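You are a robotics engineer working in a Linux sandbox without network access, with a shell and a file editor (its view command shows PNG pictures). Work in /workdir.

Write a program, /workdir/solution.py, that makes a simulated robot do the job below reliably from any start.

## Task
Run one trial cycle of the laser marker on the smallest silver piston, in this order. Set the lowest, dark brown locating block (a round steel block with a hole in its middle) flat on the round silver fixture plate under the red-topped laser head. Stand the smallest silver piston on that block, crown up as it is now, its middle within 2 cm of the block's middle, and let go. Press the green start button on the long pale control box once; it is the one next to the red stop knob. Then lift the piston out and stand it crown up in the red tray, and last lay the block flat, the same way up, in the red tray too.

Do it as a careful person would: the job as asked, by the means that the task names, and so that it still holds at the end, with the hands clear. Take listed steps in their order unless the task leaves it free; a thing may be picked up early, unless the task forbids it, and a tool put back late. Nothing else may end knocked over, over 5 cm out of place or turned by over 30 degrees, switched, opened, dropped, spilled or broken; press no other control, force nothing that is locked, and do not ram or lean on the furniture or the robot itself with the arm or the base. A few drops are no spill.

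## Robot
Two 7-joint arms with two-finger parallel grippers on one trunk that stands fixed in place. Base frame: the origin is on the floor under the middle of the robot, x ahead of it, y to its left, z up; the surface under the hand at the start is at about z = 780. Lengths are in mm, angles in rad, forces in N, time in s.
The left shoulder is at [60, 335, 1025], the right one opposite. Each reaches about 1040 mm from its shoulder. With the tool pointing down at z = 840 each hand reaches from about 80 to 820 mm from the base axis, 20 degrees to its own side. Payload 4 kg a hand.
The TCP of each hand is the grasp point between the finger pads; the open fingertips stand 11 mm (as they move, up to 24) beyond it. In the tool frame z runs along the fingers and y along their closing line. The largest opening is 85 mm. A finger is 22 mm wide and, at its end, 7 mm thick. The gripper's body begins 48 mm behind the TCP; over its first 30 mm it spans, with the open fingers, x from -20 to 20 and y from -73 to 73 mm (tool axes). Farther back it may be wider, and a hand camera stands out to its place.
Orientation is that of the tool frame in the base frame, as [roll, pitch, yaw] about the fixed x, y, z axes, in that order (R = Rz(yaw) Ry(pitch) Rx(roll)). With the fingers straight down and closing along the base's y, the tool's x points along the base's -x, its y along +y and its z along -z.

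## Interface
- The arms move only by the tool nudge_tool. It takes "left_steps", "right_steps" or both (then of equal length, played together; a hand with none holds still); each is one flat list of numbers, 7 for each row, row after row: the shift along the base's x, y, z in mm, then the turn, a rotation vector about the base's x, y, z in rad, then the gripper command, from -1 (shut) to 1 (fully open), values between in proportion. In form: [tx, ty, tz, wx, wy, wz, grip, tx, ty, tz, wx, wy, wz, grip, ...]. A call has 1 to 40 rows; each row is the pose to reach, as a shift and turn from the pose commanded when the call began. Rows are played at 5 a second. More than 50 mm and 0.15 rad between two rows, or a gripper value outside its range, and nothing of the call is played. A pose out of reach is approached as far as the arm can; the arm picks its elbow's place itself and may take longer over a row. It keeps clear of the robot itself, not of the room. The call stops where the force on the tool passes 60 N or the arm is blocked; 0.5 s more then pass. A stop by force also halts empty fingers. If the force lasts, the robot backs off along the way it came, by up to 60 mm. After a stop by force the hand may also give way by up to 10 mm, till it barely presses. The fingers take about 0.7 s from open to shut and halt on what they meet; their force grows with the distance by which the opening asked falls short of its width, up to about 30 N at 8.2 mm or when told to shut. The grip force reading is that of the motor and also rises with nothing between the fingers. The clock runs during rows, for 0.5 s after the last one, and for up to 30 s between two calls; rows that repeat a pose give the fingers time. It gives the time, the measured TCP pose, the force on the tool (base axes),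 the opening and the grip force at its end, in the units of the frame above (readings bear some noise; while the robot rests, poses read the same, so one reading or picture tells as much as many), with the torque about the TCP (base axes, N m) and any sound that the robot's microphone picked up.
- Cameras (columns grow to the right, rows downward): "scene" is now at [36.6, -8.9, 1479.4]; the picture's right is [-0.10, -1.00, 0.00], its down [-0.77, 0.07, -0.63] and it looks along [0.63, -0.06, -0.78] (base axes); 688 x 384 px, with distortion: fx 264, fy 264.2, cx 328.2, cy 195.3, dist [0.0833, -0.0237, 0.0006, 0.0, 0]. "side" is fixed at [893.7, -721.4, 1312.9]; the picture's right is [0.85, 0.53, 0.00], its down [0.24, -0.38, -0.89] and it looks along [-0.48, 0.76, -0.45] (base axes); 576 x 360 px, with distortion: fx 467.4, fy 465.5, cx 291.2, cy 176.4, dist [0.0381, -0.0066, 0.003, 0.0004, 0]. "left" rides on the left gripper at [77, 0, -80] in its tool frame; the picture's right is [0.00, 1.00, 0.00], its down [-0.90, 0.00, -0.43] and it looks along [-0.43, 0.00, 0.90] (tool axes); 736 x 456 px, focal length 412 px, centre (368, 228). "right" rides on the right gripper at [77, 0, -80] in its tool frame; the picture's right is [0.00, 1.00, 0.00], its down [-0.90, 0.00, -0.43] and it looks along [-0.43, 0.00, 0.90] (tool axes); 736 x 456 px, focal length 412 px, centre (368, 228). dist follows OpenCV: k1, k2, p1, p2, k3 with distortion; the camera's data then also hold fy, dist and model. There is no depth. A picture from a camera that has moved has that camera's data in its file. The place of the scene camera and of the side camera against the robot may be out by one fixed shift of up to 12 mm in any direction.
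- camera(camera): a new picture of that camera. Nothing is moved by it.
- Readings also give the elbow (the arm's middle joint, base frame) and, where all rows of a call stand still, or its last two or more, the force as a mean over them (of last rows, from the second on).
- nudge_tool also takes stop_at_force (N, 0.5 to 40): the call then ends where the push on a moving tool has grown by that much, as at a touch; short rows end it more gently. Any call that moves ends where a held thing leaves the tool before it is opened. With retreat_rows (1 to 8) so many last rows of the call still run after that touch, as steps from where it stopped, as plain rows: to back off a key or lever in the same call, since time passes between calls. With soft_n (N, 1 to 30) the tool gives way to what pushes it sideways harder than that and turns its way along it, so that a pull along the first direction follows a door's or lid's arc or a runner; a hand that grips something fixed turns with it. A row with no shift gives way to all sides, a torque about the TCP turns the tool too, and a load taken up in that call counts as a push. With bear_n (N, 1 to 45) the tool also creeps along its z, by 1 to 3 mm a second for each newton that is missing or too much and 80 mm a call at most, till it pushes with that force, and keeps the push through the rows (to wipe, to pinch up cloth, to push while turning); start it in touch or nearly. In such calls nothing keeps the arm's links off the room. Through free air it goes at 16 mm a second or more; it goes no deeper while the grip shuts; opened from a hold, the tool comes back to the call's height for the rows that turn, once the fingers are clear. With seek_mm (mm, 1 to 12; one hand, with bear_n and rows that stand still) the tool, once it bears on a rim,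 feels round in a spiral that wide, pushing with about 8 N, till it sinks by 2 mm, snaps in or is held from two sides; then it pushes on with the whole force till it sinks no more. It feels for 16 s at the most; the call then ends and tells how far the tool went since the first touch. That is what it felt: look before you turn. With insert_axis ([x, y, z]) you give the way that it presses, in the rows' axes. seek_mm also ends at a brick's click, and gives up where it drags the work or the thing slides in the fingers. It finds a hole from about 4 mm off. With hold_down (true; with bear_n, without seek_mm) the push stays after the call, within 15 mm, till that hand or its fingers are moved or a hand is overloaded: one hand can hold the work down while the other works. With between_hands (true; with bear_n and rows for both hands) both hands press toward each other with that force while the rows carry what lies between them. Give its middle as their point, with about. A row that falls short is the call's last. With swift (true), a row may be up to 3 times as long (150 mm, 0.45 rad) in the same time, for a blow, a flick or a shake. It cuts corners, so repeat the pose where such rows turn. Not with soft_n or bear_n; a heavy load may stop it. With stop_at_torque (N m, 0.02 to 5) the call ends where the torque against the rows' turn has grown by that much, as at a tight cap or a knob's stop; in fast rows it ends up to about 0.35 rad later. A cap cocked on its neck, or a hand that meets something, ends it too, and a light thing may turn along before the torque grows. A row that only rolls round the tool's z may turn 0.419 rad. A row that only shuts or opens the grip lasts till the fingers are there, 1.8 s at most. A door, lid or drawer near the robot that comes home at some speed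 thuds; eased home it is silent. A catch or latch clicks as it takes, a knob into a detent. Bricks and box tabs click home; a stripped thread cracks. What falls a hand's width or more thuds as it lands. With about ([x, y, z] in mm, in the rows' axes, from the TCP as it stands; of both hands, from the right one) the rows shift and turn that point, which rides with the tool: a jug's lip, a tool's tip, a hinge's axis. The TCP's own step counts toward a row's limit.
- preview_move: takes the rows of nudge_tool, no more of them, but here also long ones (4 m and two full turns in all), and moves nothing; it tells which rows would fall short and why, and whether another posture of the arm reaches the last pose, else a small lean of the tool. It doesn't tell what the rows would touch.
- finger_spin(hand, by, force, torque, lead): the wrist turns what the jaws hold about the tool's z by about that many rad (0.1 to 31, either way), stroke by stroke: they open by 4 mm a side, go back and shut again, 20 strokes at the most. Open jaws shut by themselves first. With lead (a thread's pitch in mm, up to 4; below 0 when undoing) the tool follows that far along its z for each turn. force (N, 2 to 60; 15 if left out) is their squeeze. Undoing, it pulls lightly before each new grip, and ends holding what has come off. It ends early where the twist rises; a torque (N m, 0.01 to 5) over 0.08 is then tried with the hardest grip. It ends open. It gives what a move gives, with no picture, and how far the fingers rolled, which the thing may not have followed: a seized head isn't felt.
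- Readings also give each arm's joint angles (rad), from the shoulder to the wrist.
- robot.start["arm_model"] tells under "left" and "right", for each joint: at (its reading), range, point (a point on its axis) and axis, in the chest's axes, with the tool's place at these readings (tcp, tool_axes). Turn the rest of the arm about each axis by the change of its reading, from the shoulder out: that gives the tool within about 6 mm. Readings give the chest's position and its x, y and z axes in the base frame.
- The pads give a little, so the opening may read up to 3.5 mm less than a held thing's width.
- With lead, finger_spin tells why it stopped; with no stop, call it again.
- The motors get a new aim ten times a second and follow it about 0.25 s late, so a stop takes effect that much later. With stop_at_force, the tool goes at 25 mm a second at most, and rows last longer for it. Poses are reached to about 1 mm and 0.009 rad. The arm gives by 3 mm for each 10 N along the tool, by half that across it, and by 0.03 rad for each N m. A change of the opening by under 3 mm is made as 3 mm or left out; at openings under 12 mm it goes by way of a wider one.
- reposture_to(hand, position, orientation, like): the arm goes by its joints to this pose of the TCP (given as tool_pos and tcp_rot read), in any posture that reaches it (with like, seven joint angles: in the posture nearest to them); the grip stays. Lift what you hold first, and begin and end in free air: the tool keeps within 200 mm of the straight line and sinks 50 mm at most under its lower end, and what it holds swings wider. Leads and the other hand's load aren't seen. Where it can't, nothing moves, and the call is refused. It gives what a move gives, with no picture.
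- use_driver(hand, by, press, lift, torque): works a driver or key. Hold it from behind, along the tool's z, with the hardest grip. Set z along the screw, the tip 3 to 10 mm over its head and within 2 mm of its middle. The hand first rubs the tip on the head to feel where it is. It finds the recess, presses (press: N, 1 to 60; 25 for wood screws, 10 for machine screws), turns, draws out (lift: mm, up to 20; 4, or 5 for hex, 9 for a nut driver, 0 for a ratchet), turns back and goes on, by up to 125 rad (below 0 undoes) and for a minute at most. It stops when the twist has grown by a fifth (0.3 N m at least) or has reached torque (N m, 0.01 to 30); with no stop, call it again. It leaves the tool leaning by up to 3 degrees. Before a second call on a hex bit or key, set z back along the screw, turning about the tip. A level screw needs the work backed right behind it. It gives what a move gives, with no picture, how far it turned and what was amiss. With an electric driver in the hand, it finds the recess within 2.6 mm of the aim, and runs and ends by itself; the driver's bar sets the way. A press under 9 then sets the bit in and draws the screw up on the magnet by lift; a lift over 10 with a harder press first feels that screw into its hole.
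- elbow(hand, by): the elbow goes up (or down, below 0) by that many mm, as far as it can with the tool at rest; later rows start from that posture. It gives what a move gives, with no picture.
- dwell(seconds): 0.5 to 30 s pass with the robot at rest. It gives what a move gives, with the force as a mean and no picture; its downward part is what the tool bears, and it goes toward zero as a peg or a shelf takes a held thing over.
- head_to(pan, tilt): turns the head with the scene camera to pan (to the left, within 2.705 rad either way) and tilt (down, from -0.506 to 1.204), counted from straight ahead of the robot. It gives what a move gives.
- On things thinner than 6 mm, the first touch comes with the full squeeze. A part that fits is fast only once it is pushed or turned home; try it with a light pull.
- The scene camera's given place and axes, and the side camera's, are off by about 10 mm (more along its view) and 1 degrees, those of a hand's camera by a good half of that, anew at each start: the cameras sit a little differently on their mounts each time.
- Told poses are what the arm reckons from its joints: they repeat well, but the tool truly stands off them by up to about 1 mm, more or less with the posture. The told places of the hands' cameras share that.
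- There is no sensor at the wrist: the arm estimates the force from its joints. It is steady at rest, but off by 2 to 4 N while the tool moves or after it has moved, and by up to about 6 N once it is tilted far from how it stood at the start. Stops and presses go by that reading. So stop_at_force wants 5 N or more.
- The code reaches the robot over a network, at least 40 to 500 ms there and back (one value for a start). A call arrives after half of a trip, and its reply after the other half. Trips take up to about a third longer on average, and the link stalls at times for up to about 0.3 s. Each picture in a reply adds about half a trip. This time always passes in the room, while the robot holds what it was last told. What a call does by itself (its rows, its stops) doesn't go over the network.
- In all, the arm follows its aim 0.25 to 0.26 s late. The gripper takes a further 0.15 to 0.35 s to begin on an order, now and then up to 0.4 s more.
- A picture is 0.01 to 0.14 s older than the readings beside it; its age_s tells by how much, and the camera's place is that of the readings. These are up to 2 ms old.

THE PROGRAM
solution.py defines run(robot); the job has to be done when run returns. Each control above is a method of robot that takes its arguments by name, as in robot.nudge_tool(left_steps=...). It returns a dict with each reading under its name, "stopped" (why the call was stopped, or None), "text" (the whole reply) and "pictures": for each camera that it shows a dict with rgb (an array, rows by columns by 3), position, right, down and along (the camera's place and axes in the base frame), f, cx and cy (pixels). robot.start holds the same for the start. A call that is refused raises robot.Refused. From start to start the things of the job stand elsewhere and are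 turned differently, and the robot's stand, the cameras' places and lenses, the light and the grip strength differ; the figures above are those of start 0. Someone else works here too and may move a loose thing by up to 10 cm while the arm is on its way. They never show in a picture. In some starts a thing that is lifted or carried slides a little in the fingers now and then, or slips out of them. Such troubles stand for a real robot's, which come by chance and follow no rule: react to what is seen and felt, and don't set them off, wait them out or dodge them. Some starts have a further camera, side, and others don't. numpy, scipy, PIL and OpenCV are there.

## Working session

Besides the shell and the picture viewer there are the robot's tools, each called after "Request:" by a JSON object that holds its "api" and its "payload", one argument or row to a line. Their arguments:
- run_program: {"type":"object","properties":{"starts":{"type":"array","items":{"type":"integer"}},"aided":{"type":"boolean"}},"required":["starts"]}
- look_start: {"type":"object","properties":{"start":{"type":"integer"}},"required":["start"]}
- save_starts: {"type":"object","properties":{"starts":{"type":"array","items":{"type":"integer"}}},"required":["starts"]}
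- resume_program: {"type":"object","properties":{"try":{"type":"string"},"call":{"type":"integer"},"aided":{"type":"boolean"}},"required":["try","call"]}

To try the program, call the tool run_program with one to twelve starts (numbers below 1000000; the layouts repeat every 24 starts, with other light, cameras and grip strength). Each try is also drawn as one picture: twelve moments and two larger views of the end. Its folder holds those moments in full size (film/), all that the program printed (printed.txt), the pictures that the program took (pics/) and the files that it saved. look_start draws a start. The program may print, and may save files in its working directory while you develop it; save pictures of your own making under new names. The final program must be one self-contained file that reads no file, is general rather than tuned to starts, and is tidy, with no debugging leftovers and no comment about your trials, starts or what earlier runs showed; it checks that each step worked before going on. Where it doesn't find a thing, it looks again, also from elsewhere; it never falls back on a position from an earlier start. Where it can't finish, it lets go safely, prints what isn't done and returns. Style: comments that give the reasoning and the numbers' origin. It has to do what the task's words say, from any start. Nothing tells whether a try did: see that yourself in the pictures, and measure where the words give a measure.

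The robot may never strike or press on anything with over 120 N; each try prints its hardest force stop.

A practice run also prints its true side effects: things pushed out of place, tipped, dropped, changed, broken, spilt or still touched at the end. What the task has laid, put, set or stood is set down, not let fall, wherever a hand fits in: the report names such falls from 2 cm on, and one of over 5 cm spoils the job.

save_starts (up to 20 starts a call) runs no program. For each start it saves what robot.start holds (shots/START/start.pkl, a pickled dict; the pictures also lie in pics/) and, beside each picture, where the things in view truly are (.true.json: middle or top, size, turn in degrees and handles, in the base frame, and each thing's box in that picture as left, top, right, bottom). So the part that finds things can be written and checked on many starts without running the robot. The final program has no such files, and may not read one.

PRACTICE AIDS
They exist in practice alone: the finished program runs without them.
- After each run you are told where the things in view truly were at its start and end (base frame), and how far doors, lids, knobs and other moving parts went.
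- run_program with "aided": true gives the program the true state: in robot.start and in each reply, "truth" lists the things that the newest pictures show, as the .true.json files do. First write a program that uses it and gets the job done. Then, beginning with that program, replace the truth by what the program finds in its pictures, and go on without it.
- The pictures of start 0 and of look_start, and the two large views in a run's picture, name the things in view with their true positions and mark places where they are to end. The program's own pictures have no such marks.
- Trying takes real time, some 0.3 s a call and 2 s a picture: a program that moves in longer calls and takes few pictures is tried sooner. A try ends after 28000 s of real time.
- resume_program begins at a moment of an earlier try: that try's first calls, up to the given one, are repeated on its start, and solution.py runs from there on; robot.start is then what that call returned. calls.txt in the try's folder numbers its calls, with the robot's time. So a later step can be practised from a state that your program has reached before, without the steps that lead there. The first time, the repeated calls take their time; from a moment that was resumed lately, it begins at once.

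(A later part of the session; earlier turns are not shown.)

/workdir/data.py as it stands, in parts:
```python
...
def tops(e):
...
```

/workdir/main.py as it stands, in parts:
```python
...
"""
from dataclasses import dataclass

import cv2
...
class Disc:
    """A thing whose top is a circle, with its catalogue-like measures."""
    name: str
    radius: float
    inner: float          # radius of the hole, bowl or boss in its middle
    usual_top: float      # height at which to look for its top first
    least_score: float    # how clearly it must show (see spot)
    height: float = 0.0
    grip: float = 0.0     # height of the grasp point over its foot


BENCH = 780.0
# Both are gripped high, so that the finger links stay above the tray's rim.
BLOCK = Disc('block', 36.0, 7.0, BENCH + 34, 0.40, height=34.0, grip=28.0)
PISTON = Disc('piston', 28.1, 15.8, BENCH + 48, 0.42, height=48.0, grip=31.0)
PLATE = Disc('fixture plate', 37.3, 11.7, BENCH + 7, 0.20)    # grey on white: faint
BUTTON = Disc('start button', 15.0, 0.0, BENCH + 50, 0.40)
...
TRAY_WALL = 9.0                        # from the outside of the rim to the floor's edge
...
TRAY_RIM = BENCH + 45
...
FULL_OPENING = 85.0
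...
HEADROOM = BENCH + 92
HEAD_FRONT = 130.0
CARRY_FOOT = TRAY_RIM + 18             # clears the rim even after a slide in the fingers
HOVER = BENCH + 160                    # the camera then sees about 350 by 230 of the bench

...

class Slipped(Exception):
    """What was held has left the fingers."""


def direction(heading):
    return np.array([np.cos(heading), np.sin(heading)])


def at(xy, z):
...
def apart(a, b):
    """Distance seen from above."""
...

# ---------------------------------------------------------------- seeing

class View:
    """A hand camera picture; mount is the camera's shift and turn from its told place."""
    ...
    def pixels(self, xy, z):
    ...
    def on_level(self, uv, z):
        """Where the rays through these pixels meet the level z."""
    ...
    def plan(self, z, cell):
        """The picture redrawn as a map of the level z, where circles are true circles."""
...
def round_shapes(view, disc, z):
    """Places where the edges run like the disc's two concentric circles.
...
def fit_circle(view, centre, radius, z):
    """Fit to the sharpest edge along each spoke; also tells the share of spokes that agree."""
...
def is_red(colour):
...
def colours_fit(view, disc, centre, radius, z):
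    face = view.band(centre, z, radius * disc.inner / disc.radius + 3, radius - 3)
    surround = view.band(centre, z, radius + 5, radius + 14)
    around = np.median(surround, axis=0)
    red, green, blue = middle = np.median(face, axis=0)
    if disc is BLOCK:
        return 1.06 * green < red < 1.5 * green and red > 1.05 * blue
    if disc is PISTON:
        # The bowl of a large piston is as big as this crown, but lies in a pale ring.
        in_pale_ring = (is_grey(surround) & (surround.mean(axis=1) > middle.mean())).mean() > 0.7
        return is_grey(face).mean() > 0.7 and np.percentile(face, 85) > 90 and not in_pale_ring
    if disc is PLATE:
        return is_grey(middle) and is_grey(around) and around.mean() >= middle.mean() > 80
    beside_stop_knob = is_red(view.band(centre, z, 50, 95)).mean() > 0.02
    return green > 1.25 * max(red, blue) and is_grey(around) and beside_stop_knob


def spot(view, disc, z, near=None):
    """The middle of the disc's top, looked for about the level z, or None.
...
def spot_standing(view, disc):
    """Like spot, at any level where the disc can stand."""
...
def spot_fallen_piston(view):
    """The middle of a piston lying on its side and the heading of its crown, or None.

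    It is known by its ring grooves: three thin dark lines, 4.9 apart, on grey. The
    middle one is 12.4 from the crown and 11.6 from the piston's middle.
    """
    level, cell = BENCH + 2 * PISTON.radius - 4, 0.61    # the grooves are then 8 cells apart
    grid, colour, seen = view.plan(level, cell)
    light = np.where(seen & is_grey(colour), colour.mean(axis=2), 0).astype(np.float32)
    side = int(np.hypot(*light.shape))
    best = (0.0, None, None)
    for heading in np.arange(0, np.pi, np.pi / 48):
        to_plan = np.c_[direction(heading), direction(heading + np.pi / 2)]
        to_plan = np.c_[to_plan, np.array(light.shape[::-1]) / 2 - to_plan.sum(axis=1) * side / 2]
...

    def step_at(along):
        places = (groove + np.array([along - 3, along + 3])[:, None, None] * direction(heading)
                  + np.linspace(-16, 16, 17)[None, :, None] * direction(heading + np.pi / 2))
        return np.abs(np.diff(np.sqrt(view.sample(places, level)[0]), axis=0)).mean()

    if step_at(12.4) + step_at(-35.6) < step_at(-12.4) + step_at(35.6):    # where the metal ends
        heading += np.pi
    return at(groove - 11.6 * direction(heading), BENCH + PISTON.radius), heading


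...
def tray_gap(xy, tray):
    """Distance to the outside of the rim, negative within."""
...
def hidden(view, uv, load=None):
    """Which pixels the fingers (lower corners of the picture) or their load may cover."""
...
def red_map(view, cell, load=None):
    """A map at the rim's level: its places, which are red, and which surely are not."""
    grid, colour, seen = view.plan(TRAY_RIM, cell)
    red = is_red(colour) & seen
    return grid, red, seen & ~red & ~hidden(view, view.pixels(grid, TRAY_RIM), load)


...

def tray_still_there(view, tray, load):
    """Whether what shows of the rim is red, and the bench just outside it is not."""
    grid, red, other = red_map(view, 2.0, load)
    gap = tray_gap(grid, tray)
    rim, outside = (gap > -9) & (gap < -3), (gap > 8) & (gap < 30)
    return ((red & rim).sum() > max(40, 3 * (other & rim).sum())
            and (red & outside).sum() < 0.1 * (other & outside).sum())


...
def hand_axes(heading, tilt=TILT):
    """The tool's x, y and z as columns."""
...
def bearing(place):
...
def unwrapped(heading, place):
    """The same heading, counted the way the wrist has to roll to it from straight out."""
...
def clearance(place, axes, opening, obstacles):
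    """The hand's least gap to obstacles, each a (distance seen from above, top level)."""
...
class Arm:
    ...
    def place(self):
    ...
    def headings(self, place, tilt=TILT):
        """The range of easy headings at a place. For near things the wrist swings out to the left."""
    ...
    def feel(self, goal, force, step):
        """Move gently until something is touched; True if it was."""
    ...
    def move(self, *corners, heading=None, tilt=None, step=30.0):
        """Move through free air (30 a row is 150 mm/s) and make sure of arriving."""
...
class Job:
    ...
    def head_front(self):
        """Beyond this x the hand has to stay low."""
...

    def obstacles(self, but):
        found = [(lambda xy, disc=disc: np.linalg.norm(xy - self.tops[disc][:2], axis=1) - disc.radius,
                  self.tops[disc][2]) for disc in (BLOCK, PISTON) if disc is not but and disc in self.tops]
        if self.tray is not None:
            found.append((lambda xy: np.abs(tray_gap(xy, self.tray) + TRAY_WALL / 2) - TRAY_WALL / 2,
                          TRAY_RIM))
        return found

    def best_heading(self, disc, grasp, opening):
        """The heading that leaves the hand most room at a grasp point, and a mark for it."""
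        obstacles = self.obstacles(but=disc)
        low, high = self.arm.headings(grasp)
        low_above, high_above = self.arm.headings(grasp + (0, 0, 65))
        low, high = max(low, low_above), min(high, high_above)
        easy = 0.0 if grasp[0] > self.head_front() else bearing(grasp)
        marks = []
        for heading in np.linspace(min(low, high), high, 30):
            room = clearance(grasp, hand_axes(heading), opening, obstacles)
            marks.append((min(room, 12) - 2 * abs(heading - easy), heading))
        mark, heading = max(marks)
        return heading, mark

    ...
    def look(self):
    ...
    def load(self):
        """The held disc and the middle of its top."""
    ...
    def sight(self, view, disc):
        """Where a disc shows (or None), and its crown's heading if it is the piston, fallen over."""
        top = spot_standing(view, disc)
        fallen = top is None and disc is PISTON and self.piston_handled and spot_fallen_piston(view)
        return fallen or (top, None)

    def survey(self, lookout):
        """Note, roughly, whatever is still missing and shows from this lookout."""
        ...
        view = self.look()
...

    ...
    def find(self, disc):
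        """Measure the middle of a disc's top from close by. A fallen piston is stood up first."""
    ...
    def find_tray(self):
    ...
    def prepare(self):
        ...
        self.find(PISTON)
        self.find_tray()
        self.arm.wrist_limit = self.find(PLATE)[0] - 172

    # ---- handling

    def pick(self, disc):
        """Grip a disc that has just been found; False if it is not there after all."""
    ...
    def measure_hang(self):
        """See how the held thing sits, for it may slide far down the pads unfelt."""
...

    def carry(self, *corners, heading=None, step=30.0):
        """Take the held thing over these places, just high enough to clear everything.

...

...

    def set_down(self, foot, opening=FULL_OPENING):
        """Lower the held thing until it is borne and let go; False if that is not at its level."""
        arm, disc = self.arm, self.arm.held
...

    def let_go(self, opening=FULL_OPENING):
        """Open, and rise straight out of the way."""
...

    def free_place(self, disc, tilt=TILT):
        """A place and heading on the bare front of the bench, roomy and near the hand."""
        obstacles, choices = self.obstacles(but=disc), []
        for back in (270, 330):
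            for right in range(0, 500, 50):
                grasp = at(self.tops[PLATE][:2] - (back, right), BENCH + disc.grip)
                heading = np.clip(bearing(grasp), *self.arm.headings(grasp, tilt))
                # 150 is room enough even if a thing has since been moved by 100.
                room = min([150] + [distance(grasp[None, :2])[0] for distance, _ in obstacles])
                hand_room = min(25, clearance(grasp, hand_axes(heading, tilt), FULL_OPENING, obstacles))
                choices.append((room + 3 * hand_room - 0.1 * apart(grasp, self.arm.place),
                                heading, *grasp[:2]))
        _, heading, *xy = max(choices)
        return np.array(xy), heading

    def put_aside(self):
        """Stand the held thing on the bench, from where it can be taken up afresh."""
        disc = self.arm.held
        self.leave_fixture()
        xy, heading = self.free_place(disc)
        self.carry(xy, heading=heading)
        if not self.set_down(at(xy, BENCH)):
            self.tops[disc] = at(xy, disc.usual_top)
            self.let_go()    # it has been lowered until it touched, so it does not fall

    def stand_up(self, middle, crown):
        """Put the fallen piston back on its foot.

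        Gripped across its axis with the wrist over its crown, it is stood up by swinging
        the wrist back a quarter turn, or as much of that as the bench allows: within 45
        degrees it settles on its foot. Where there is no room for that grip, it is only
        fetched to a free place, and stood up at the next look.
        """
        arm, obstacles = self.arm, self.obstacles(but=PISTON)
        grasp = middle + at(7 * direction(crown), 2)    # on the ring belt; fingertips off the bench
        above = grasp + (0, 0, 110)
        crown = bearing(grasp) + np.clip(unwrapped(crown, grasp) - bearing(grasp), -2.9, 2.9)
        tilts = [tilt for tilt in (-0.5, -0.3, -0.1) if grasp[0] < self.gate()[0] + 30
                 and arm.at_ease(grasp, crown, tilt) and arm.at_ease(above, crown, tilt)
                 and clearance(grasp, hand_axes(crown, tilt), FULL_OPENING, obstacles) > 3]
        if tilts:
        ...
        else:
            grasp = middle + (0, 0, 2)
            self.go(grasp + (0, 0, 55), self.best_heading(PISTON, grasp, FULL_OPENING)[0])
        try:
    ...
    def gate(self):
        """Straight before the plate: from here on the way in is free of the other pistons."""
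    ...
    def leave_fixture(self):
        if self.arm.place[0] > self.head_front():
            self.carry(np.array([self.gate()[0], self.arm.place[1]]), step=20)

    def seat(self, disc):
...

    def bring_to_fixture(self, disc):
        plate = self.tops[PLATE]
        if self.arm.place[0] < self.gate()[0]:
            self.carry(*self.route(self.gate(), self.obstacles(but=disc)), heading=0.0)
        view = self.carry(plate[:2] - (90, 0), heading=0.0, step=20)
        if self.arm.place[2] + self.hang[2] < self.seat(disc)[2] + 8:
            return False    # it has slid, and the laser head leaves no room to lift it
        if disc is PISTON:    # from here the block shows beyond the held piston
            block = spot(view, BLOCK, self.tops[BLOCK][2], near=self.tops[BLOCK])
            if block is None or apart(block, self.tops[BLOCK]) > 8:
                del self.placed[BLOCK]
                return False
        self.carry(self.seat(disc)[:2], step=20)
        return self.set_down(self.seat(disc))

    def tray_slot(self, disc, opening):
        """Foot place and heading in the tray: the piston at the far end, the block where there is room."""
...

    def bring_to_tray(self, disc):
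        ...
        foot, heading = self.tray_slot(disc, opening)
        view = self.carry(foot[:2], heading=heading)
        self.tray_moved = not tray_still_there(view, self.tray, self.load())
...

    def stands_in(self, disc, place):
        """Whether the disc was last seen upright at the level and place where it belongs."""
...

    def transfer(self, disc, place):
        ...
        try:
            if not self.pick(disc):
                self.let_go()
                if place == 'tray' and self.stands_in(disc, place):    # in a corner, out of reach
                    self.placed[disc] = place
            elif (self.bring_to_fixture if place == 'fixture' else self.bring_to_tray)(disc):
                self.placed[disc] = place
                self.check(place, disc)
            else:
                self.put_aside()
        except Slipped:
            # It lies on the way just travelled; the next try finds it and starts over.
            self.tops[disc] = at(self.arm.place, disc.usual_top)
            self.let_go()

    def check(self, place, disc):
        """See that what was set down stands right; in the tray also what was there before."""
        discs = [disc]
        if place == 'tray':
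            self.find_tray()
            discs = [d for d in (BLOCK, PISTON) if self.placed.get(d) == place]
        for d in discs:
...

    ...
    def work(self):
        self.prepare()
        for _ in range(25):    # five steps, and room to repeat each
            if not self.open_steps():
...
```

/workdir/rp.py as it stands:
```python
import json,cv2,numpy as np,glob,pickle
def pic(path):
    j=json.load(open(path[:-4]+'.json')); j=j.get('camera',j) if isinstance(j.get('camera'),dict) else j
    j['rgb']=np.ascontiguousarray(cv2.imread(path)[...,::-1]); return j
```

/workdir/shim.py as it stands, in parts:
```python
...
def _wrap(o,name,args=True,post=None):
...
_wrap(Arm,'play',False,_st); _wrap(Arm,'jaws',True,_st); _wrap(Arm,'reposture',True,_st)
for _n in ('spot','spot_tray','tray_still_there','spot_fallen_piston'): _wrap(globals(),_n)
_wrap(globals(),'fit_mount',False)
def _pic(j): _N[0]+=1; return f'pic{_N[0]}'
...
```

View /workdir/pics/a.png

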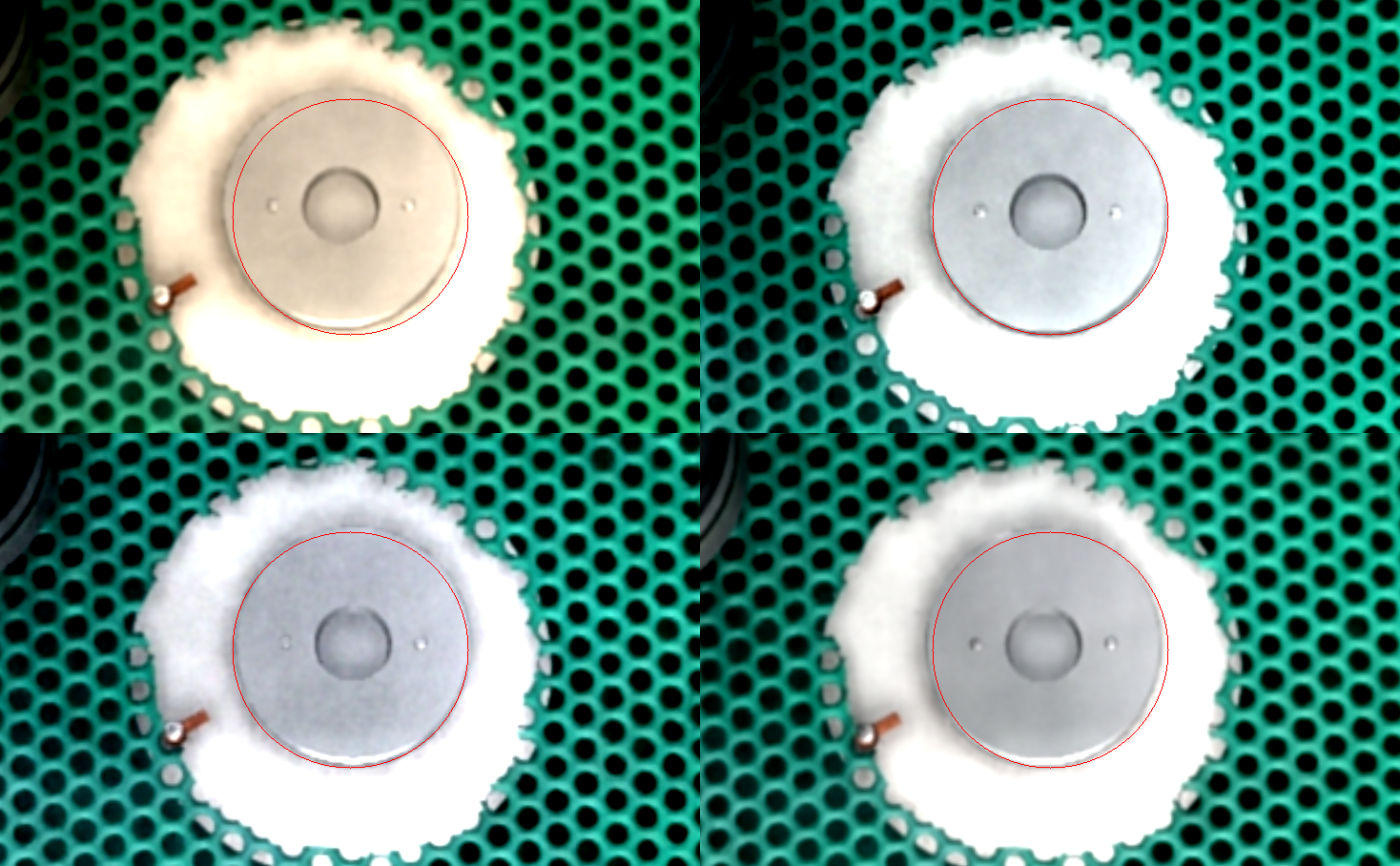

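```bash
cd /workdir && python - <<'E'
s=open('main.py').read()
def rep(a,b,n=1):
    global s
    assert s.count(a)==n,(s.count(a),a)
    s=s.replace(a,b)
def between(a,b,new):
    global s
    i=s.index(a); j=s.index(b,i)
    s=s[:i]+new+s[j:]

rep("""    grip: float = 0.0     # height of the grasp point over its foot
""","""    grip: float = 0.0     # height of the grasp point over its foot
    carried: float = 0.0  # height of its foot over the open bench when carried
""")
between("# Both are gripped high","PLATE = Disc",'''# Both are gripped high, so that the finger links stay above the tray's rim. The squat
# block is carried over everything. The piston would tumble if it fell that far; from 30
# it lands on its foot while its crown is still between the pads.
BLOCK = Disc('block', 36.0, 7.0, BENCH + 34, 0.40, height=34.0, grip=28.0, carried=60.0)
PISTON = Disc('piston', 28.1, 15.8, BENCH + 48, 0.42, height=48.0, grip=31.0, carried=30.0)
SKIRT = Disc('piston, upside down', 28.1, 0.0, BENCH + 50, 0.45)
''')
rep("""CARRY_FOOT = TRAY_RIM + 18             # clears the rim even after a slide in the fingers
""","")
rep('''class Slipped(Exception):
    """What was held has left the fingers."""
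''','''class Slipped(Exception):
    """What was held has left the fingers."""


class Hindered(Exception):
    """What is held cannot be taken to its place as things are, and has to be put aside."""
''')
rep("""    if disc is PISTON:
        # The bowl""","""    if disc in (PISTON, SKIRT):
        # The bowl""")
between("def tray_still_there","\n\n# ------",'''def tray_has_moved(view, tray, load, control_box):
    """Whether its rim is missing where it should show, or red shows where it should not."""
    grid, red, other = red_map(view, 2.0, load)
    gap = tray_gap(grid, tray)
    rim = (gap > -9) & (gap < -3)
    on_bench = view.on_level(view.pixels(grid, TRAY_RIM), BENCH)    # the wall's foot shows too
    outside = ((gap > 8) & (gap < 110) & (tray_gap(on_bench, tray) > 8)
               & (control_box(on_bench) > 0))                       # the stop knob is red
    return (other & rim).sum() > 40 + (red & rim).sum() / 3 or (red & outside).sum() > 100
''')
rep('''    """A map at the rim's level: its places, which are red, and which surely are not."""
    grid, colour, seen = view.plan(TRAY_RIM, cell)
    red = is_red(colour) & seen
    return grid, red, seen & ~red & ~hidden(view, view.pixels(grid, TRAY_RIM), load)
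''','''    """A map at the rim's level: its places, which are red, and which surely are not."""
    grid, colour, seen = view.plan(TRAY_RIM, cell)
    seen &= ~hidden(view, view.pixels(grid, TRAY_RIM), load)
    return grid, seen & is_red(colour), seen & ~is_red(colour)
''')
rep('''    """The middle of a piston lying on its side and the heading of its crown, or None.
''','''    """A grasp point on a piston lying on its side and the heading of its crown, or None.
''')
rep("""    middle one is 12.4 from the crown and 11.6 from the piston's middle.
""","""    middle one is 12.4 from the crown and 35.6 from the foot.
""")
rep("    return at(groove - 11.6 * direction(heading), BENCH + PISTON.radius), heading\n",
"""    # On the solid ring belt, and 2 above the axis to keep the fingertips off the bench.
    return at(groove - 5 * direction(heading), BENCH + PISTON.radius + 2), heading


def spot_upturned_piston(view):
    \"\"\"A grasp point on a piston that stands on its crown and any easy heading, or None.\"\"\"
    top = spot(view, SKIRT, SKIRT.usual_top)
    # Larger pistons would seem to be much nearer; a crown shows at least a trace of its bowl.
    if (top is None or abs(top[2] - SKIRT.usual_top) > 15
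            or spot(view, PISTON, top[2], near=top) is not None):
        return None
    return top - (0, 0, 18), bearing(top)
""")
between("    def obstacles(self, but):","    def best_heading",'''    def control_box(self, xy):
        """Distance to the control box, which runs to the right from 45 left of the button."""
        beyond = (xy - self.tops[BUTTON][:2]) * (-1, 1) - (55, 45)
        return np.linalg.norm(np.maximum(beyond, 0), axis=-1)

    def obstacles(self, but, hollow_tray=False):
        """What stands about on the bench's front, as (distance seen from above, top level)."""
        def tray(xy):
            gap = tray_gap(xy, self.tray) - 100 * self.tray_moved    # as far as it may have gone
            return np.abs(gap + TRAY_WALL / 2) - TRAY_WALL / 2 if hollow_tray else gap

        found = [(tray, TRAY_RIM), (self.control_box, BUTTON.usual_top)]
        for disc in (BLOCK, PISTON):
            if disc is not but and disc in self.tops:
                found.append((lambda xy, top=self.tops[disc], radius=disc.radius:
                              np.linalg.norm(xy - top[:2], axis=-1) - radius, self.tops[disc][2]))
        return found

    def room(self, xy, disc):
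        """The gap that a disc held at xy leaves to the nearest obstacle; 20 is for the fingers."""
        return min(distance(xy[:2]) for distance, _ in self.obstacles(but=disc)) - disc.radius - 20

''')
rep("""        obstacles = self.obstacles(but=disc)
        low, high = self.arm.headings(grasp)""","""        obstacles = self.obstacles(but=disc, hollow_tray=True)
        low, high = self.arm.headings(grasp)""")
between('''        """Where a disc shows (or None)''',"    def survey",'''        """A disc's top (or None) and None; for the fallen piston a grasp point and a heading."""
        top = spot_standing(view, disc)
        if top is None and disc is PISTON and self.piston_handled:
            return spot_fallen_piston(view) or spot_upturned_piston(view) or (None, None)
        return top, None

''')
rep("""        self.find_tray()
        self.arm.wrist_limit = self.find(PLATE)[0] - 172
""","""        self.find_tray()
        self.find(BUTTON)
        self.arm.wrist_limit = self.find(PLATE)[0] - 172
""")
between("    def carry(self","    def set_down",'''    def carry(self, *corners, heading=None):
        """Take the held thing over these places, and return the view from the last.

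        It goes in stages, shorter near obstacles, with a look after each: so neither a
        load that has slid nor a tray that has been moved leads to more than a brush.
        """
        arm, disc, corners = self.arm, self.arm.held, list(corners)
        heading = arm.heading if heading is None else heading
        while corners:
            here, ahead = arm.place[:2], apart(arm.place, corners[0])
            length = np.clip(self.room(here, disc) / 2, 40, 150)
            share = min(length, ahead) / (ahead + sum(map(apart, corners, corners[1:])) + 1e-6)
            goal = corners.pop(0) if ahead < length + 10 else here + (corners[0] - here) * length / ahead
            way = np.linspace(here, goal, 5)
            foot = max([BENCH + disc.carried] + [top + 14 for distance, top in self.obstacles(but=disc)
                                                 if distance(way).min() < disc.radius + 20])
            for _ in range(3):
                level = min(foot - self.hang[2], HEADROOM if way[:, 0].max() > self.head_front() else np.inf)
                if level < arm.place[2] + 5:
                    break
                arm.move(at(here, level), step=12)
                self.inspect()
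            arm.move(at(goal, level), step=25,
                     heading=arm.heading + (heading - arm.heading) * (share if corners else 1))
            view = self.inspect()
        return view

    def inspect(self):
        """Look at the load and at what shows of the tray."""
        view, disc = self.measure_hang(), self.arm.held
        if not self.tray_moved and tray_has_moved(view, self.tray, self.load(), self.control_box):
            self.tray_moved = True
            raise Hindered
        if -self.hang[2] > disc.grip + 10 and self.room(self.arm.place, disc) > 0:
            raise Hindered    # little of it is left between the pads: better grip it afresh
        return view

    def route(self, goal):
        """A way with one bend that keeps away from other things, should the load slip."""
        start, plate = self.arm.place[:2], self.tops[PLATE]
        obstacles = self.obstacles(but=self.arm.held)
        bends = [(start + goal) / 2] + [np.array([x, y])    # over the free front of the bench
                                        for x in np.linspace(plate[0] - 440, plate[0] - 220, 8)
                                        for y in np.linspace(plate[1] - 620, plate[1] + 40, 18)]

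        def cost(bend):
            total = 0.0
            for a, b in ((start, bend), (bend, goal)):
                points = np.linspace(a, b, 30)
                too_near = sum(np.clip(60 - distance(points), 0, 60).mean() for distance, _ in obstacles)
                total += apart(a, b) * (1 + 0.1 * too_near)
            return total

        return min(bends, key=cost), goal

''')
between('''        """Lower the held thing until it is borne''',"    def let_go",'''        """Lower the held thing until it is borne, and let go if that is at the expected level."""
        arm, disc = self.arm, self.arm.held
        goal = foot - self.hang
        arm.move(at(goal, arm.place[2]), step=15)
        # Forces read up to 4 wrong in motion; the piston tips only under far more than 8.
        touched = arm.feel(goal + (0, 0, 8), force=8, step=6) or arm.feel(goal - (0, 0, 16), 7, 1.5)
        self.measure_hang()
        if not touched or abs(arm.place[2] + self.hang[2] - foot[2]) > 9:
            raise Hindered
        self.let_go(opening)
        self.tops[disc] = foot + (0, 0, disc.height)

''')
between("        obstacles, choices = self.obstacles(but=disc), []","        _, heading, *xy","""        obstacles, choices = self.obstacles(but=disc), []
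        for back in (270, 330):
            for right in range(0, 500, 50):
                grasp = at(self.tops[PLATE][:2] - (back, right), BENCH + disc.grip)
                heading = np.clip(bearing(grasp), *self.arm.headings(grasp, tilt))
                hand_room = clearance(grasp, hand_axes(heading, tilt), FULL_OPENING, obstacles)
                choices.append((min(self.room(grasp, disc), 60) + 3 * min(hand_room, 25)
                                - 0.1 * apart(grasp, self.arm.place), heading, *grasp[:2]))
""")
between("    def put_aside(self):","        tilts = [tilt",'''    def put_aside(self):
        """Stand the held thing on the nearest clear spot, from where it can be taken up afresh."""
        arm, disc = self.arm, self.arm.held
        for _ in range(3):
            if self.room(arm.place, disc) <= 0:
                with suppress(Hindered):
                    self.leave_fixture()
                    xy, heading = self.free_place(disc)
                    self.carry(xy, heading=heading)
        arm.feel(at(arm.place, BENCH + disc.grip - 10), force=7, step=2)
        self.tops[disc] = at(arm.place, disc.usual_top)
        self.let_go()

    def stand_up(self, grasp, crown):
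        """Turn the fallen piston a quarter turn toward upright; upside down it needs two.

        It is gripped across its axis with the wrist on the side that is to come on top.
        Swinging the wrist over, as far as the bench allows, turns it by 63 to 86 degrees,
        and it settles by itself. Where there is no room for that grip, it is only fetched
        to a free place, and turned at the next look.
        """
        arm, obstacles = self.arm, self.obstacles(but=PISTON, hollow_tray=True)
        above = grasp + (0, 0, 110)
        crown = bearing(grasp) + np.clip(unwrapped(crown, grasp) - bearing(grasp), -2.9, 2.9)
''')
rep("""            grasp = middle + (0, 0, 2)
""","")
rep("""            self.carry(np.array([self.gate()[0], self.arm.place[1]]), step=20)
""","""            self.carry(np.array([self.gate()[0], self.arm.place[1]]))
""")
between("    def bring_to_fixture","    def tray_slot",'''    def bring_to_fixture(self, disc):
        seat = self.seat(disc)
        if self.arm.place[0] < self.gate()[0]:
            self.carry(*self.route(self.gate()), heading=0.0)
        view = self.carry(seat[:2] - (90, 0), heading=0.0)
        if disc is PISTON:    # from here the block shows beyond it
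            block = spot(view, BLOCK, seat[2], near=seat)
            if block is None or apart(block, seat) > 8:
                del self.placed[BLOCK]
                raise Hindered
        self.carry(seat[:2])
        self.set_down(seat)

''')
between("        view = self.carry(foot[:2], heading=heading)","    def stands_in","""        self.carry(*self.route(foot[:2]), heading=heading)
        self.set_down(foot, opening)

""")
between("        try:\n            if not self.pick(disc):","    def check",'''        try:
            if not self.pick(disc):
                self.let_go()
                if place == 'tray' and self.stands_in(disc, place):    # in a corner, out of reach
                    self.placed[disc] = place
                return
            try:
                (self.bring_to_fixture if place == 'fixture' else self.bring_to_tray)(disc)
            except Hindered:
                self.put_aside()
                return
        except Slipped:
            # It lies on the way just travelled; the next try finds it and starts over.
            self.tops[disc] = at(self.arm.place, disc.usual_top)
            self.let_go()
            return
        self.placed[disc] = place
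        self.check(place, disc)

''')
rep("from dataclasses import dataclass\n","from contextlib import suppress\nfrom dataclasses import dataclass\n")
rep("for _ in range(25):    # five steps","for _ in range(40):    # five steps")
open('main.py','w').write(s)
t=open('shim.py').read()
t=t.replace("'tray_still_there'","'spot_upturned_piston'").replace("_wrap(globals(),'fit_mount',False)","_wrap(globals(),'fit_mount',False); _wrap(globals(),'tray_has_moved',False)")
open('shim.py','w').write(t)
E
cat > t3.py <<'E'
from main import *
from rp import pic
import glob,sys
m=np.array([2.4,2.7,5.,*np.radians([-0.32,0.5,-0.05])])
fs=sorted(glob.glob('runs/008_start3/pics/*_left.png'))
for f in fs[-24:]:
    v=View(pic(f),m)
    c=[(np.round(c).tolist(),round(r,1),round(float(s),2),round(fit_circle(v,c,r,830)[2],2)) for c,r,s in round_shapes(v,SKIRT,830)]
    px=v.pixels(np.array([584.,266]),832)
    print(f[-12:],np.round(px),spot_upturned_piston(v),c)
E
python t3.py
```

```text
203_left.png [-834. 1686.] None [([539.0, -530.0], np.float64(23.6), 0.49, np.float64(0.42)), ([545.0, -450.0], np.float64(27.0), 0.44, np.float64(0.48)), ([539.0, -397.0], np.float64(24.7), 0.84, np.float64(0.42)), ([635.0, -348.0], np.float64(23.6), 0.5, np.float64(0.36)), ([653.0, -348.0], np.float64(30.3), 0.65, np.float64(0.41)), ([690.0, -341.0], np.float64(25.9), 0.6, np.float64(0.56)), ([545.0, -314.0], np.float64(24.7), 0.44, np.float64(0.41)), ([527.0, -310.0], np.float64(30.3), 0.41, np.float64(0.43)), ([448.0, -293.0], np.float64(30.3), 0.41, np.float64(0.53)), ([633.0, -261.0], np.float64(24.7), 0.4, np.float64(0.42)), ([738.0, -254.0], np.float64(25.9), 0.44, np.float64(0.45)), ([535.0, -227.0], np.float64(24.7), 0.44, np.float64(0.5)), ([553.0, -223.0], np.float64(25.9), 0.53, np.float64(0.58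))]
212_left.png [349. 369.] None [([688.0, 32.0], np.float64(32.6), 0.43, np.float64(0.35)), ([717.0, 258.0], np.float64(29.2), 0.48, np.float64(0.4)), ([741.0, 258.0], np.float64(29.2), 0.56, np.float64(0.49)), ([766.0, 260.0], np.float64(32.6), 0.8, np.float64(0.86)), ([766.0, 371.0], np.float64(23.6), 0.41, np.float64(0.48)), ([801.0, 403.0], np.float64(25.9), 0.56, np.float64(0.42)), ([808.0, 414.0], np.float64(32.6), 0.56, np.float64(0.35))]
217_left.png [330. 878.] None [([742.0, 245.0], np.float64(30.3), 0.46, np.float64(0.35)), ([739.0, 261.0], np.float64(23.6), 0.62, np.float64(0.71)), ([728.0, 265.0], np.float64(27.0), 0.45, np.float64(0.47)), ([744.0, 273.0], np.float64(25.9), 0.43, np.float64(0.45)), ([790.0, 368.0], np.float64(32.6), 0.44, np.float64(0.59)), ([826.0, 399.0], np.float64(23.6), 0.45, np.float64(0.35)), ([813.0, 403.0], np.float64(29.2), 0.41, np.float64(0.38))]
220_left.png [ 319. 1078.] None [([744.0, 248.0], np.float64(31.5), 0.46, np.float64(0.45)), ([734.0, 260.0], np.float64(23.6), 0.67, np.float64(0.65)), ([735.0, 273.0], np.float64(30.3), 0.48, np.float64(0.49)), ([792.0, 366.0], np.float64(32.6), 0.53, np.float64(0.67))]
223_left.png [329. 925.] None [([877.0, 135.0], np.float64(24.7), 0.43, np.float64(0.37)), ([730.0, 262.0], np.float64(27.0), 0.76, np.float64(0.64)), ([791.0, 369.0], np.float64(32.6), 0.42, np.float64(0.53)), ([824.0, 401.0], np.float64(23.6), 0.42, np.float64(0.33)), ([812.0, 402.0], np.float64(29.2), 0.41, np.float64(0.42))]
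225_left.png [331. 785.] None [([737.0, 258.0], np.float64(32.6), 0.71, np.float64(0.99)), ([672.0, 261.0], np.float64(24.7), 0.47, np.float64(0.53)), ([778.0, 362.0], np.float64(23.6), 0.44, np.float64(0.45)), ([806.0, 401.0], np.float64(24.7), 0.46, np.float64(0.42))]
234_left.png [351. 372.] (array([584.08051367, 266.36282372, 815.91586059]), np.float64(-0.13022567228386583)) [([688.0, 34.0], np.float64(32.6), 0.43, np.float64(0.32)), ([723.0, 257.0], np.float64(32.6), 0.53, np.float64(0.54)), ([584.0, 266.0], np.float64(28.1), 0.88, np.float64(0.99)), ([771.0, 367.0], np.float64(23.6), 0.43, np.float64(0.4)), ([802.0, 404.0], np.float64(25.9), 0.54, np.float64(0.48)), ([808.0, 414.0], np.float64(32.6), 0.56, np.float64(0.45))]
236_left.png [353. 359.] (array([583.66964412, 266.21685045, 815.99064646]), np.float64(-0.13060072732402975)) [([768.0, -15.0], np.float64(29.2), 0.43, np.float64(0.47)), ([693.0, 6.0], np.float64(25.9), 0.93, np.float64(0.93)), ([677.0, 16.0], np.float64(31.5), 0.49, np.float64(0.46)), ([724.0, 258.0], np.float64(32.6), 0.51, np.float64(0.66)), ([737.0, 258.0], np.float64(32.6), 0.46, np.float64(0.71)), ([583.0, 266.0], np.float64(28.1), 0.89, np.float64(0.97)), ([776.0, 381.0], np.float64(30.3), 0.44, np.float64(0.42)), ([801.0, 397.0], np.float64(28.1), 0.53, np.float64(0.43)), ([834.0, 397.0], np.float64(29.2), 0.45, np.float64(0.38)), ([800.0, 408.0], np.float64(30.3), 0.48, np.float64(0.43)), ([601.0, 449.0], np.float64(28.1), 0.41, np.float64(0.48)), ([562.0, 487.0], np.float64(25.9), 0.41, np.float64(0.57))]
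238_left.png [431. 327.] (array([583.82397644, 266.29834921, 816.56775289]), np.float64(-0.1304097346000959)) [([550.0, 92.0], np.float64(23.6), 0.41, np.float64(0.48)), ([721.0, 264.0], np.float64(32.6), 0.55, np.float64(0.57)), ([583.0, 266.0], np.float64(28.1), 0.92, np.float64(0.98)), ([774.0, 381.0], np.float64(30.3), 0.4, np.float64(0.43)), ([802.0, 396.0], np.float64(25.9), 0.65, np.float64(0.51)), ([521.0, 401.0], np.float64(23.6), 0.43, np.float64(0.48))]
240_left.png [217. 337.] (array([583.66019249, 267.14517933, 815.04901065]), np.float64(-0.12885995786255208)) [([788.0, -61.0], np.float64(32.6), 0.47, np.float64(0.28)), ([809.0, 0.0], np.float64(23.6), 0.45, np.float64(0.38)), ([770.0, 4.0], np.float64(25.9), 0.41, np.float64(0.51)), ([696.0, 14.0], np.float64(25.9), 0.92, np.float64(0.94)), ([721.0, 248.0], np.float64(32.6), 0.54, np.float64(0.56)), ([583.0, 268.0], np.float64(28.1), 0.65, np.float64(0.79)), ([771.0, 365.0], np.float64(30.3), 0.45, np.float64(0.48)), ([800.0, 413.0], np.float64(23.6), 0.52, np.float64(0.38))]
242_left.png [386. 206.] (array([583.7428454 , 266.93148256, 815.47159204]), np.float64(-0.12924110855698365)) [([729.0, 261.0], np.float64(32.6), 0.67, np.float64(0.9)), ([708.0, 265.0], np.float64(30.3), 0.61, np.float64(0.62)), ([585.0, 267.0], np.float64(28.1), 0.91, np.float64(0.93)), ([768.0, 370.0], np.float64(24.7), 0.51, np.float64(0.37)), ([805.0, 399.0], np.float64(23.6), 0.51, np.float64(0.33)), ([816.0, 409.0], np.float64(32.6), 0.52, np.float64(0.37))]
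245_left.png [651. 334.] (array([584.24175184, 259.04580897, 805.32302517]), np.float64(-0.14388271333414224)) [([585.0, 264.0], np.float64(27.0), 0.92, np.float64(0.65)), ([733.0, 264.0], np.float64(32.6), 0.47, np.float64(0.55)), ([721.0, 282.0], np.float64(32.6), 0.57, np.float64(0.7)), ([530.0, 367.0], np.float64(31.5), 0.45, np.float64(0.5)), ([799.0, 385.0], np.float64(23.6), 0.58, np.float64(0.64)), ([781.0, 403.0], np.float64(32.6), 0.41, np.float64(0.53))]
251_left.png [ 98. 325.] None [([671.0, 40.0], np.float64(27.0), 0.41, np.float64(0.32)), ([586.0, 265.0], np.float64(24.7), 0.61, np.float64(0.39)), ([151.0, 313.0], np.float64(23.6), 0.45, np.float64(0.37)), ([547.0, 324.0], np.float64(29.2), 0.43, np.float64(0.38))]
253_left.png [-61. 413.] None [([545.0, -326.0], np.float64(23.6), 0.4, np.float64(0.63)), ([528.0, -311.0], np.float64(31.5), 0.45, np.float64(0.34)), ([535.0, -272.0], np.float64(32.6), 0.43, np.float64(0.44)), ([595.0, -217.0], np.float64(23.6), 0.43, np.float64(0.4)), ([540.0, -216.0], np.float64(32.6), 0.41, np.float64(0.45)), ([339.0, -156.0], np.float64(30.3), 0.47, np.float64(0.39)), ([657.0, -99.0], np.float64(31.5), 0.47, np.float64(0.48)), ([678.0, -99.0], np.float64(25.9), 0.85, np.float64(0.87)), ([679.0, -83.0], np.float64(32.6), 0.55, np.float64(0.44)), ([683.0, 37.0], np.float64(32.6), 0.45, np.float64(0.35)), ([709.0, 38.0], np.float64(25.9), 0.93, np.float64(0.94)), ([569.0, 233.0], np.float64(23.6), 0.41, np.float64(0.75))]
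255_left.png [ 53. 648.] None [([687.0, -100.0], np.float64(25.9), 0.93, np.float64(0.91)), ([680.0, -83.0], np.float64(30.3), 0.6, np.float64(0.42)), ([684.0, 36.0], np.float64(32.6), 0.45, 0.0), ([545.0, 131.0], np.float64(32.6), 0.44, np.float64(0.44))]
257_left.png [140.  33.] (array([585.46874376, 267.53196261, 813.44628525]), np.float64(-0.12769725013367308)) [([541.0, 243.0], np.float64(23.6), 0.45, np.float64(0.51)), ([585.0, 267.0], np.float64(28.1), 0.84, np.float64(0.85)), ([694.0, 284.0], np.float64(30.3), 0.58, np.float64(0.6)), ([141.0, 360.0], np.float64(32.6), 0.64, np.float64(0.68)), ([494.0, 423.0], np.float64(24.7), 0.45, np.float64(0.52)), ([619.0, 530.0], np.float64(24.7), 0.46, np.float64(0.52)), ([297.0, 537.0], np.float64(23.6), 0.44, np.float64(0.46)), ([389.0, 538.0], np.float64(23.6), 0.41, np.float64(0.43)), ([435.0, 541.0], np.float64(24.7), 0.4, np.float64(0.38)), ([542.0, 542.0], np.float64(23.6), 0.42, np.float64(0.51))]
260_left.png [595. -46.] None [([569.0, 307.0], np.float64(23.6), 0.4, np.float64(0.57)), ([541.0, 483.0], np.float64(24.7), 0.42, np.float64(0.4)), ([684.0, 504.0], np.float64(23.6), 0.42, np.float64(0.56))]
262_left.png [-66. 855.] None [([115.0, 292.0], np.float64(32.6), 0.63, np.float64(0.84))]
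264_left.png [-179.  233.] None [([122.0, 351.0], np.float64(32.6), 0.48, np.float64(0.62)), ([493.0, 382.0], np.float64(32.6), 0.41, np.float64(0.48)), ([243.0, 508.0], np.float64(23.6), 0.44, np.float64(0.42))]
266_left.png [-100.  932.] None [([542.0, -339.0], np.float64(28.1), 0.42, np.float64(0.43)), ([633.0, -328.0], np.float64(29.2), 0.53, np.float64(0.52)), ([686.0, -321.0], np.float64(23.6), 0.47, np.float64(0.5)), ([527.0, -311.0], np.float64(30.3), 0.42, np.float64(0.3)), ([542.0, -310.0], np.float64(28.1), 0.5, np.float64(0.33)), ([592.0, -242.0], np.float64(27.0), 0.4, np.float64(0.38)), ([754.0, -236.0], np.float64(32.6), 0.51, np.float64(0.45)), ([740.0, -232.0], np.float64(30.3), 0.52, np.float64(0.45)), ([677.0, -94.0], np.float64(31.5), 0.45, np.float64(0.45)), ([684.0, -79.0], np.float64(25.9), 0.62, np.float64(0.65)), ([659.0, -74.0], np.float64(32.6), 0.49, np.float64(0.44))]
269_left.png [-221. 1071.] None [([111.0, -259.0], np.float64(32.6), 0.57, np.float64(0.53)), ([488.0, -184.0], np.float64(28.1), 0.42, np.float64(0.37)), ([27.0, -15.0], np.float64(30.3), 0.54, np.float64(0.45))]
271_left.png [-439.  879.] None [([522.0, -497.0], np.float64(25.9), 0.47, np.float64(0.44)), ([526.0, -471.0], np.float64(29.2), 0.41, np.float64(0.41)), ([552.0, -455.0], np.float64(27.0), 0.43, np.float64(0.42)), ([539.0, -390.0], np.float64(23.6), 0.8, np.float64(0.69)), ([650.0, -344.0], np.float64(31.5), 0.62, np.float64(0.42)), ([543.0, -339.0], np.float64(28.1), 0.4, np.float64(0.42)), ([690.0, -331.0], np.float64(24.7), 0.51, np.float64(0.62)), ([541.0, -312.0], np.float64(28.1), 0.47, np.float64(0.43)), ([529.0, -311.0], np.float64(32.6), 0.41, np.float64(0.4)), ([599.0, -255.0], np.float64(27.0), 0.4, np.float64(0.43)), ([793.0, -239.0], np.float64(23.6), 0.66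, np.float64(0.53)), ([747.0, -232.0], np.float64(31.5), 0.42, np.float64(0.43)), ([801.0, -224.0], np.float64(24.7), 0.55, np.float64(0.45)), ([798.0, -172.0], np.float64(23.6), 0.54, np.float64(0.5)), ([539.0, -84.0], np.float64(23.6), 0.4, np.float64(0.48)), ([656.0, -81.0], np.float64(31.5), 0.49, np.float64(0.45)), ([677.0, -70.0], np.float64(23.6), 0.51, np.float64(0.55))]
273_left.png [-363. 1316.] None [([525.0, -467.0], np.float64(28.1), 0.5, np.float64(0.37)), ([543.0, -461.0], np.float64(23.6), 0.48, np.float64(0.47)), ([544.0, -446.0], np.float64(24.7), 0.49, np.float64(0.43)), ([671.0, -436.0], np.float64(24.7), 0.42, np.float64(0.27)), ([538.0, -389.0], np.float64(23.6), 0.69, np.float64(0.77)), ([644.0, -344.0], np.float64(32.6), 0.59, np.float64(0.45)), ([620.0, -343.0], np.float64(23.6), 0.51, np.float64(0.48)), ([659.0, -340.0], np.float64(32.6), 0.49, np.float64(0.42)), ([542.0, -338.0], np.float64(28.1), 0.42, np.float64(0.38)), ([135.0, -316.0], np.float64(32.6), 0.69, np.float64(0.75)), ([522.0, -316.0], np.float64(32.6), 0.41, np.float64(0.36)), ([542.0, -312.0], np.float64(28.1), 0.48, np.float64(0.41)), ([531.0, -263.0], np.float64(24.7), 0.45, np.float64(0.41)), ([632.0, -251.0], np.float64(24.7), 0.51, np.float64(0.38)), ([455.0, -167.0], np.float64(25.9), 0.42, np.float64(0.46)), ([583.0, -162.0], np.float64(29.2), 0.41, np.float64(0.42))]
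275_left.png [-627. 1896.] None [([430.0, -314.0], np.float64(24.7), 0.43, np.float64(0.36)), ([248.0, -268.0], np.float64(27.0), 0.42, np.float64(0.53)), ([347.0, -259.0], np.float64(24.7), 0.41, np.float64(0.5))]
```

```bash
cd /workdir && sed -i "s/BENCH + 50, 0.45)/BENCH + 50, 0.55)/" main.py && nproc && cat > t4.py <<'E'
import os; os.environ['OMP_NUM_THREADS']='1'
from main import *
from rp import pic
import glob,sys,pickle
from multiprocessing import Pool
cv2.setNumThreads(1)
def f(p):
    v=View(pic(p),np.zeros(6))
    if v.place[2]<1030: return None
    r=spot_upturned_piston(v)
    return None if r is None else (p,np.round(r[0]).tolist(),spot_standing(v,PISTON) is None)
fs=sorted(glob.glob('runs/00[4678]*/pics/*_left.png'))+sorted(glob.glob('runs/005_start[1-4]/pics/*_left.png'))
with Pool() as P:
    for r in P.imap(f,fs,8):
        if r: print(r)
print(len(fs))
E
time python t4.py; cat main.py shim.py > solution.py
```

```text
2
('runs/004_start21/pics/170_left.png', [274.0, -265.0, 822.0], True)
('runs/008_start3/pics/234_left.png', [587.0, 271.0, 821.0], True)
('runs/008_start3/pics/236_left.png', [587.0, 271.0, 821.0], True)
('runs/008_start3/pics/238_left.png', [587.0, 271.0, 821.0], True)
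('runs/008_start3/pics/242_left.png', [589.0, 270.0, 821.0], True)
703
real	0m44.675s
user	1m25.647s
sys	0m1.562s
```

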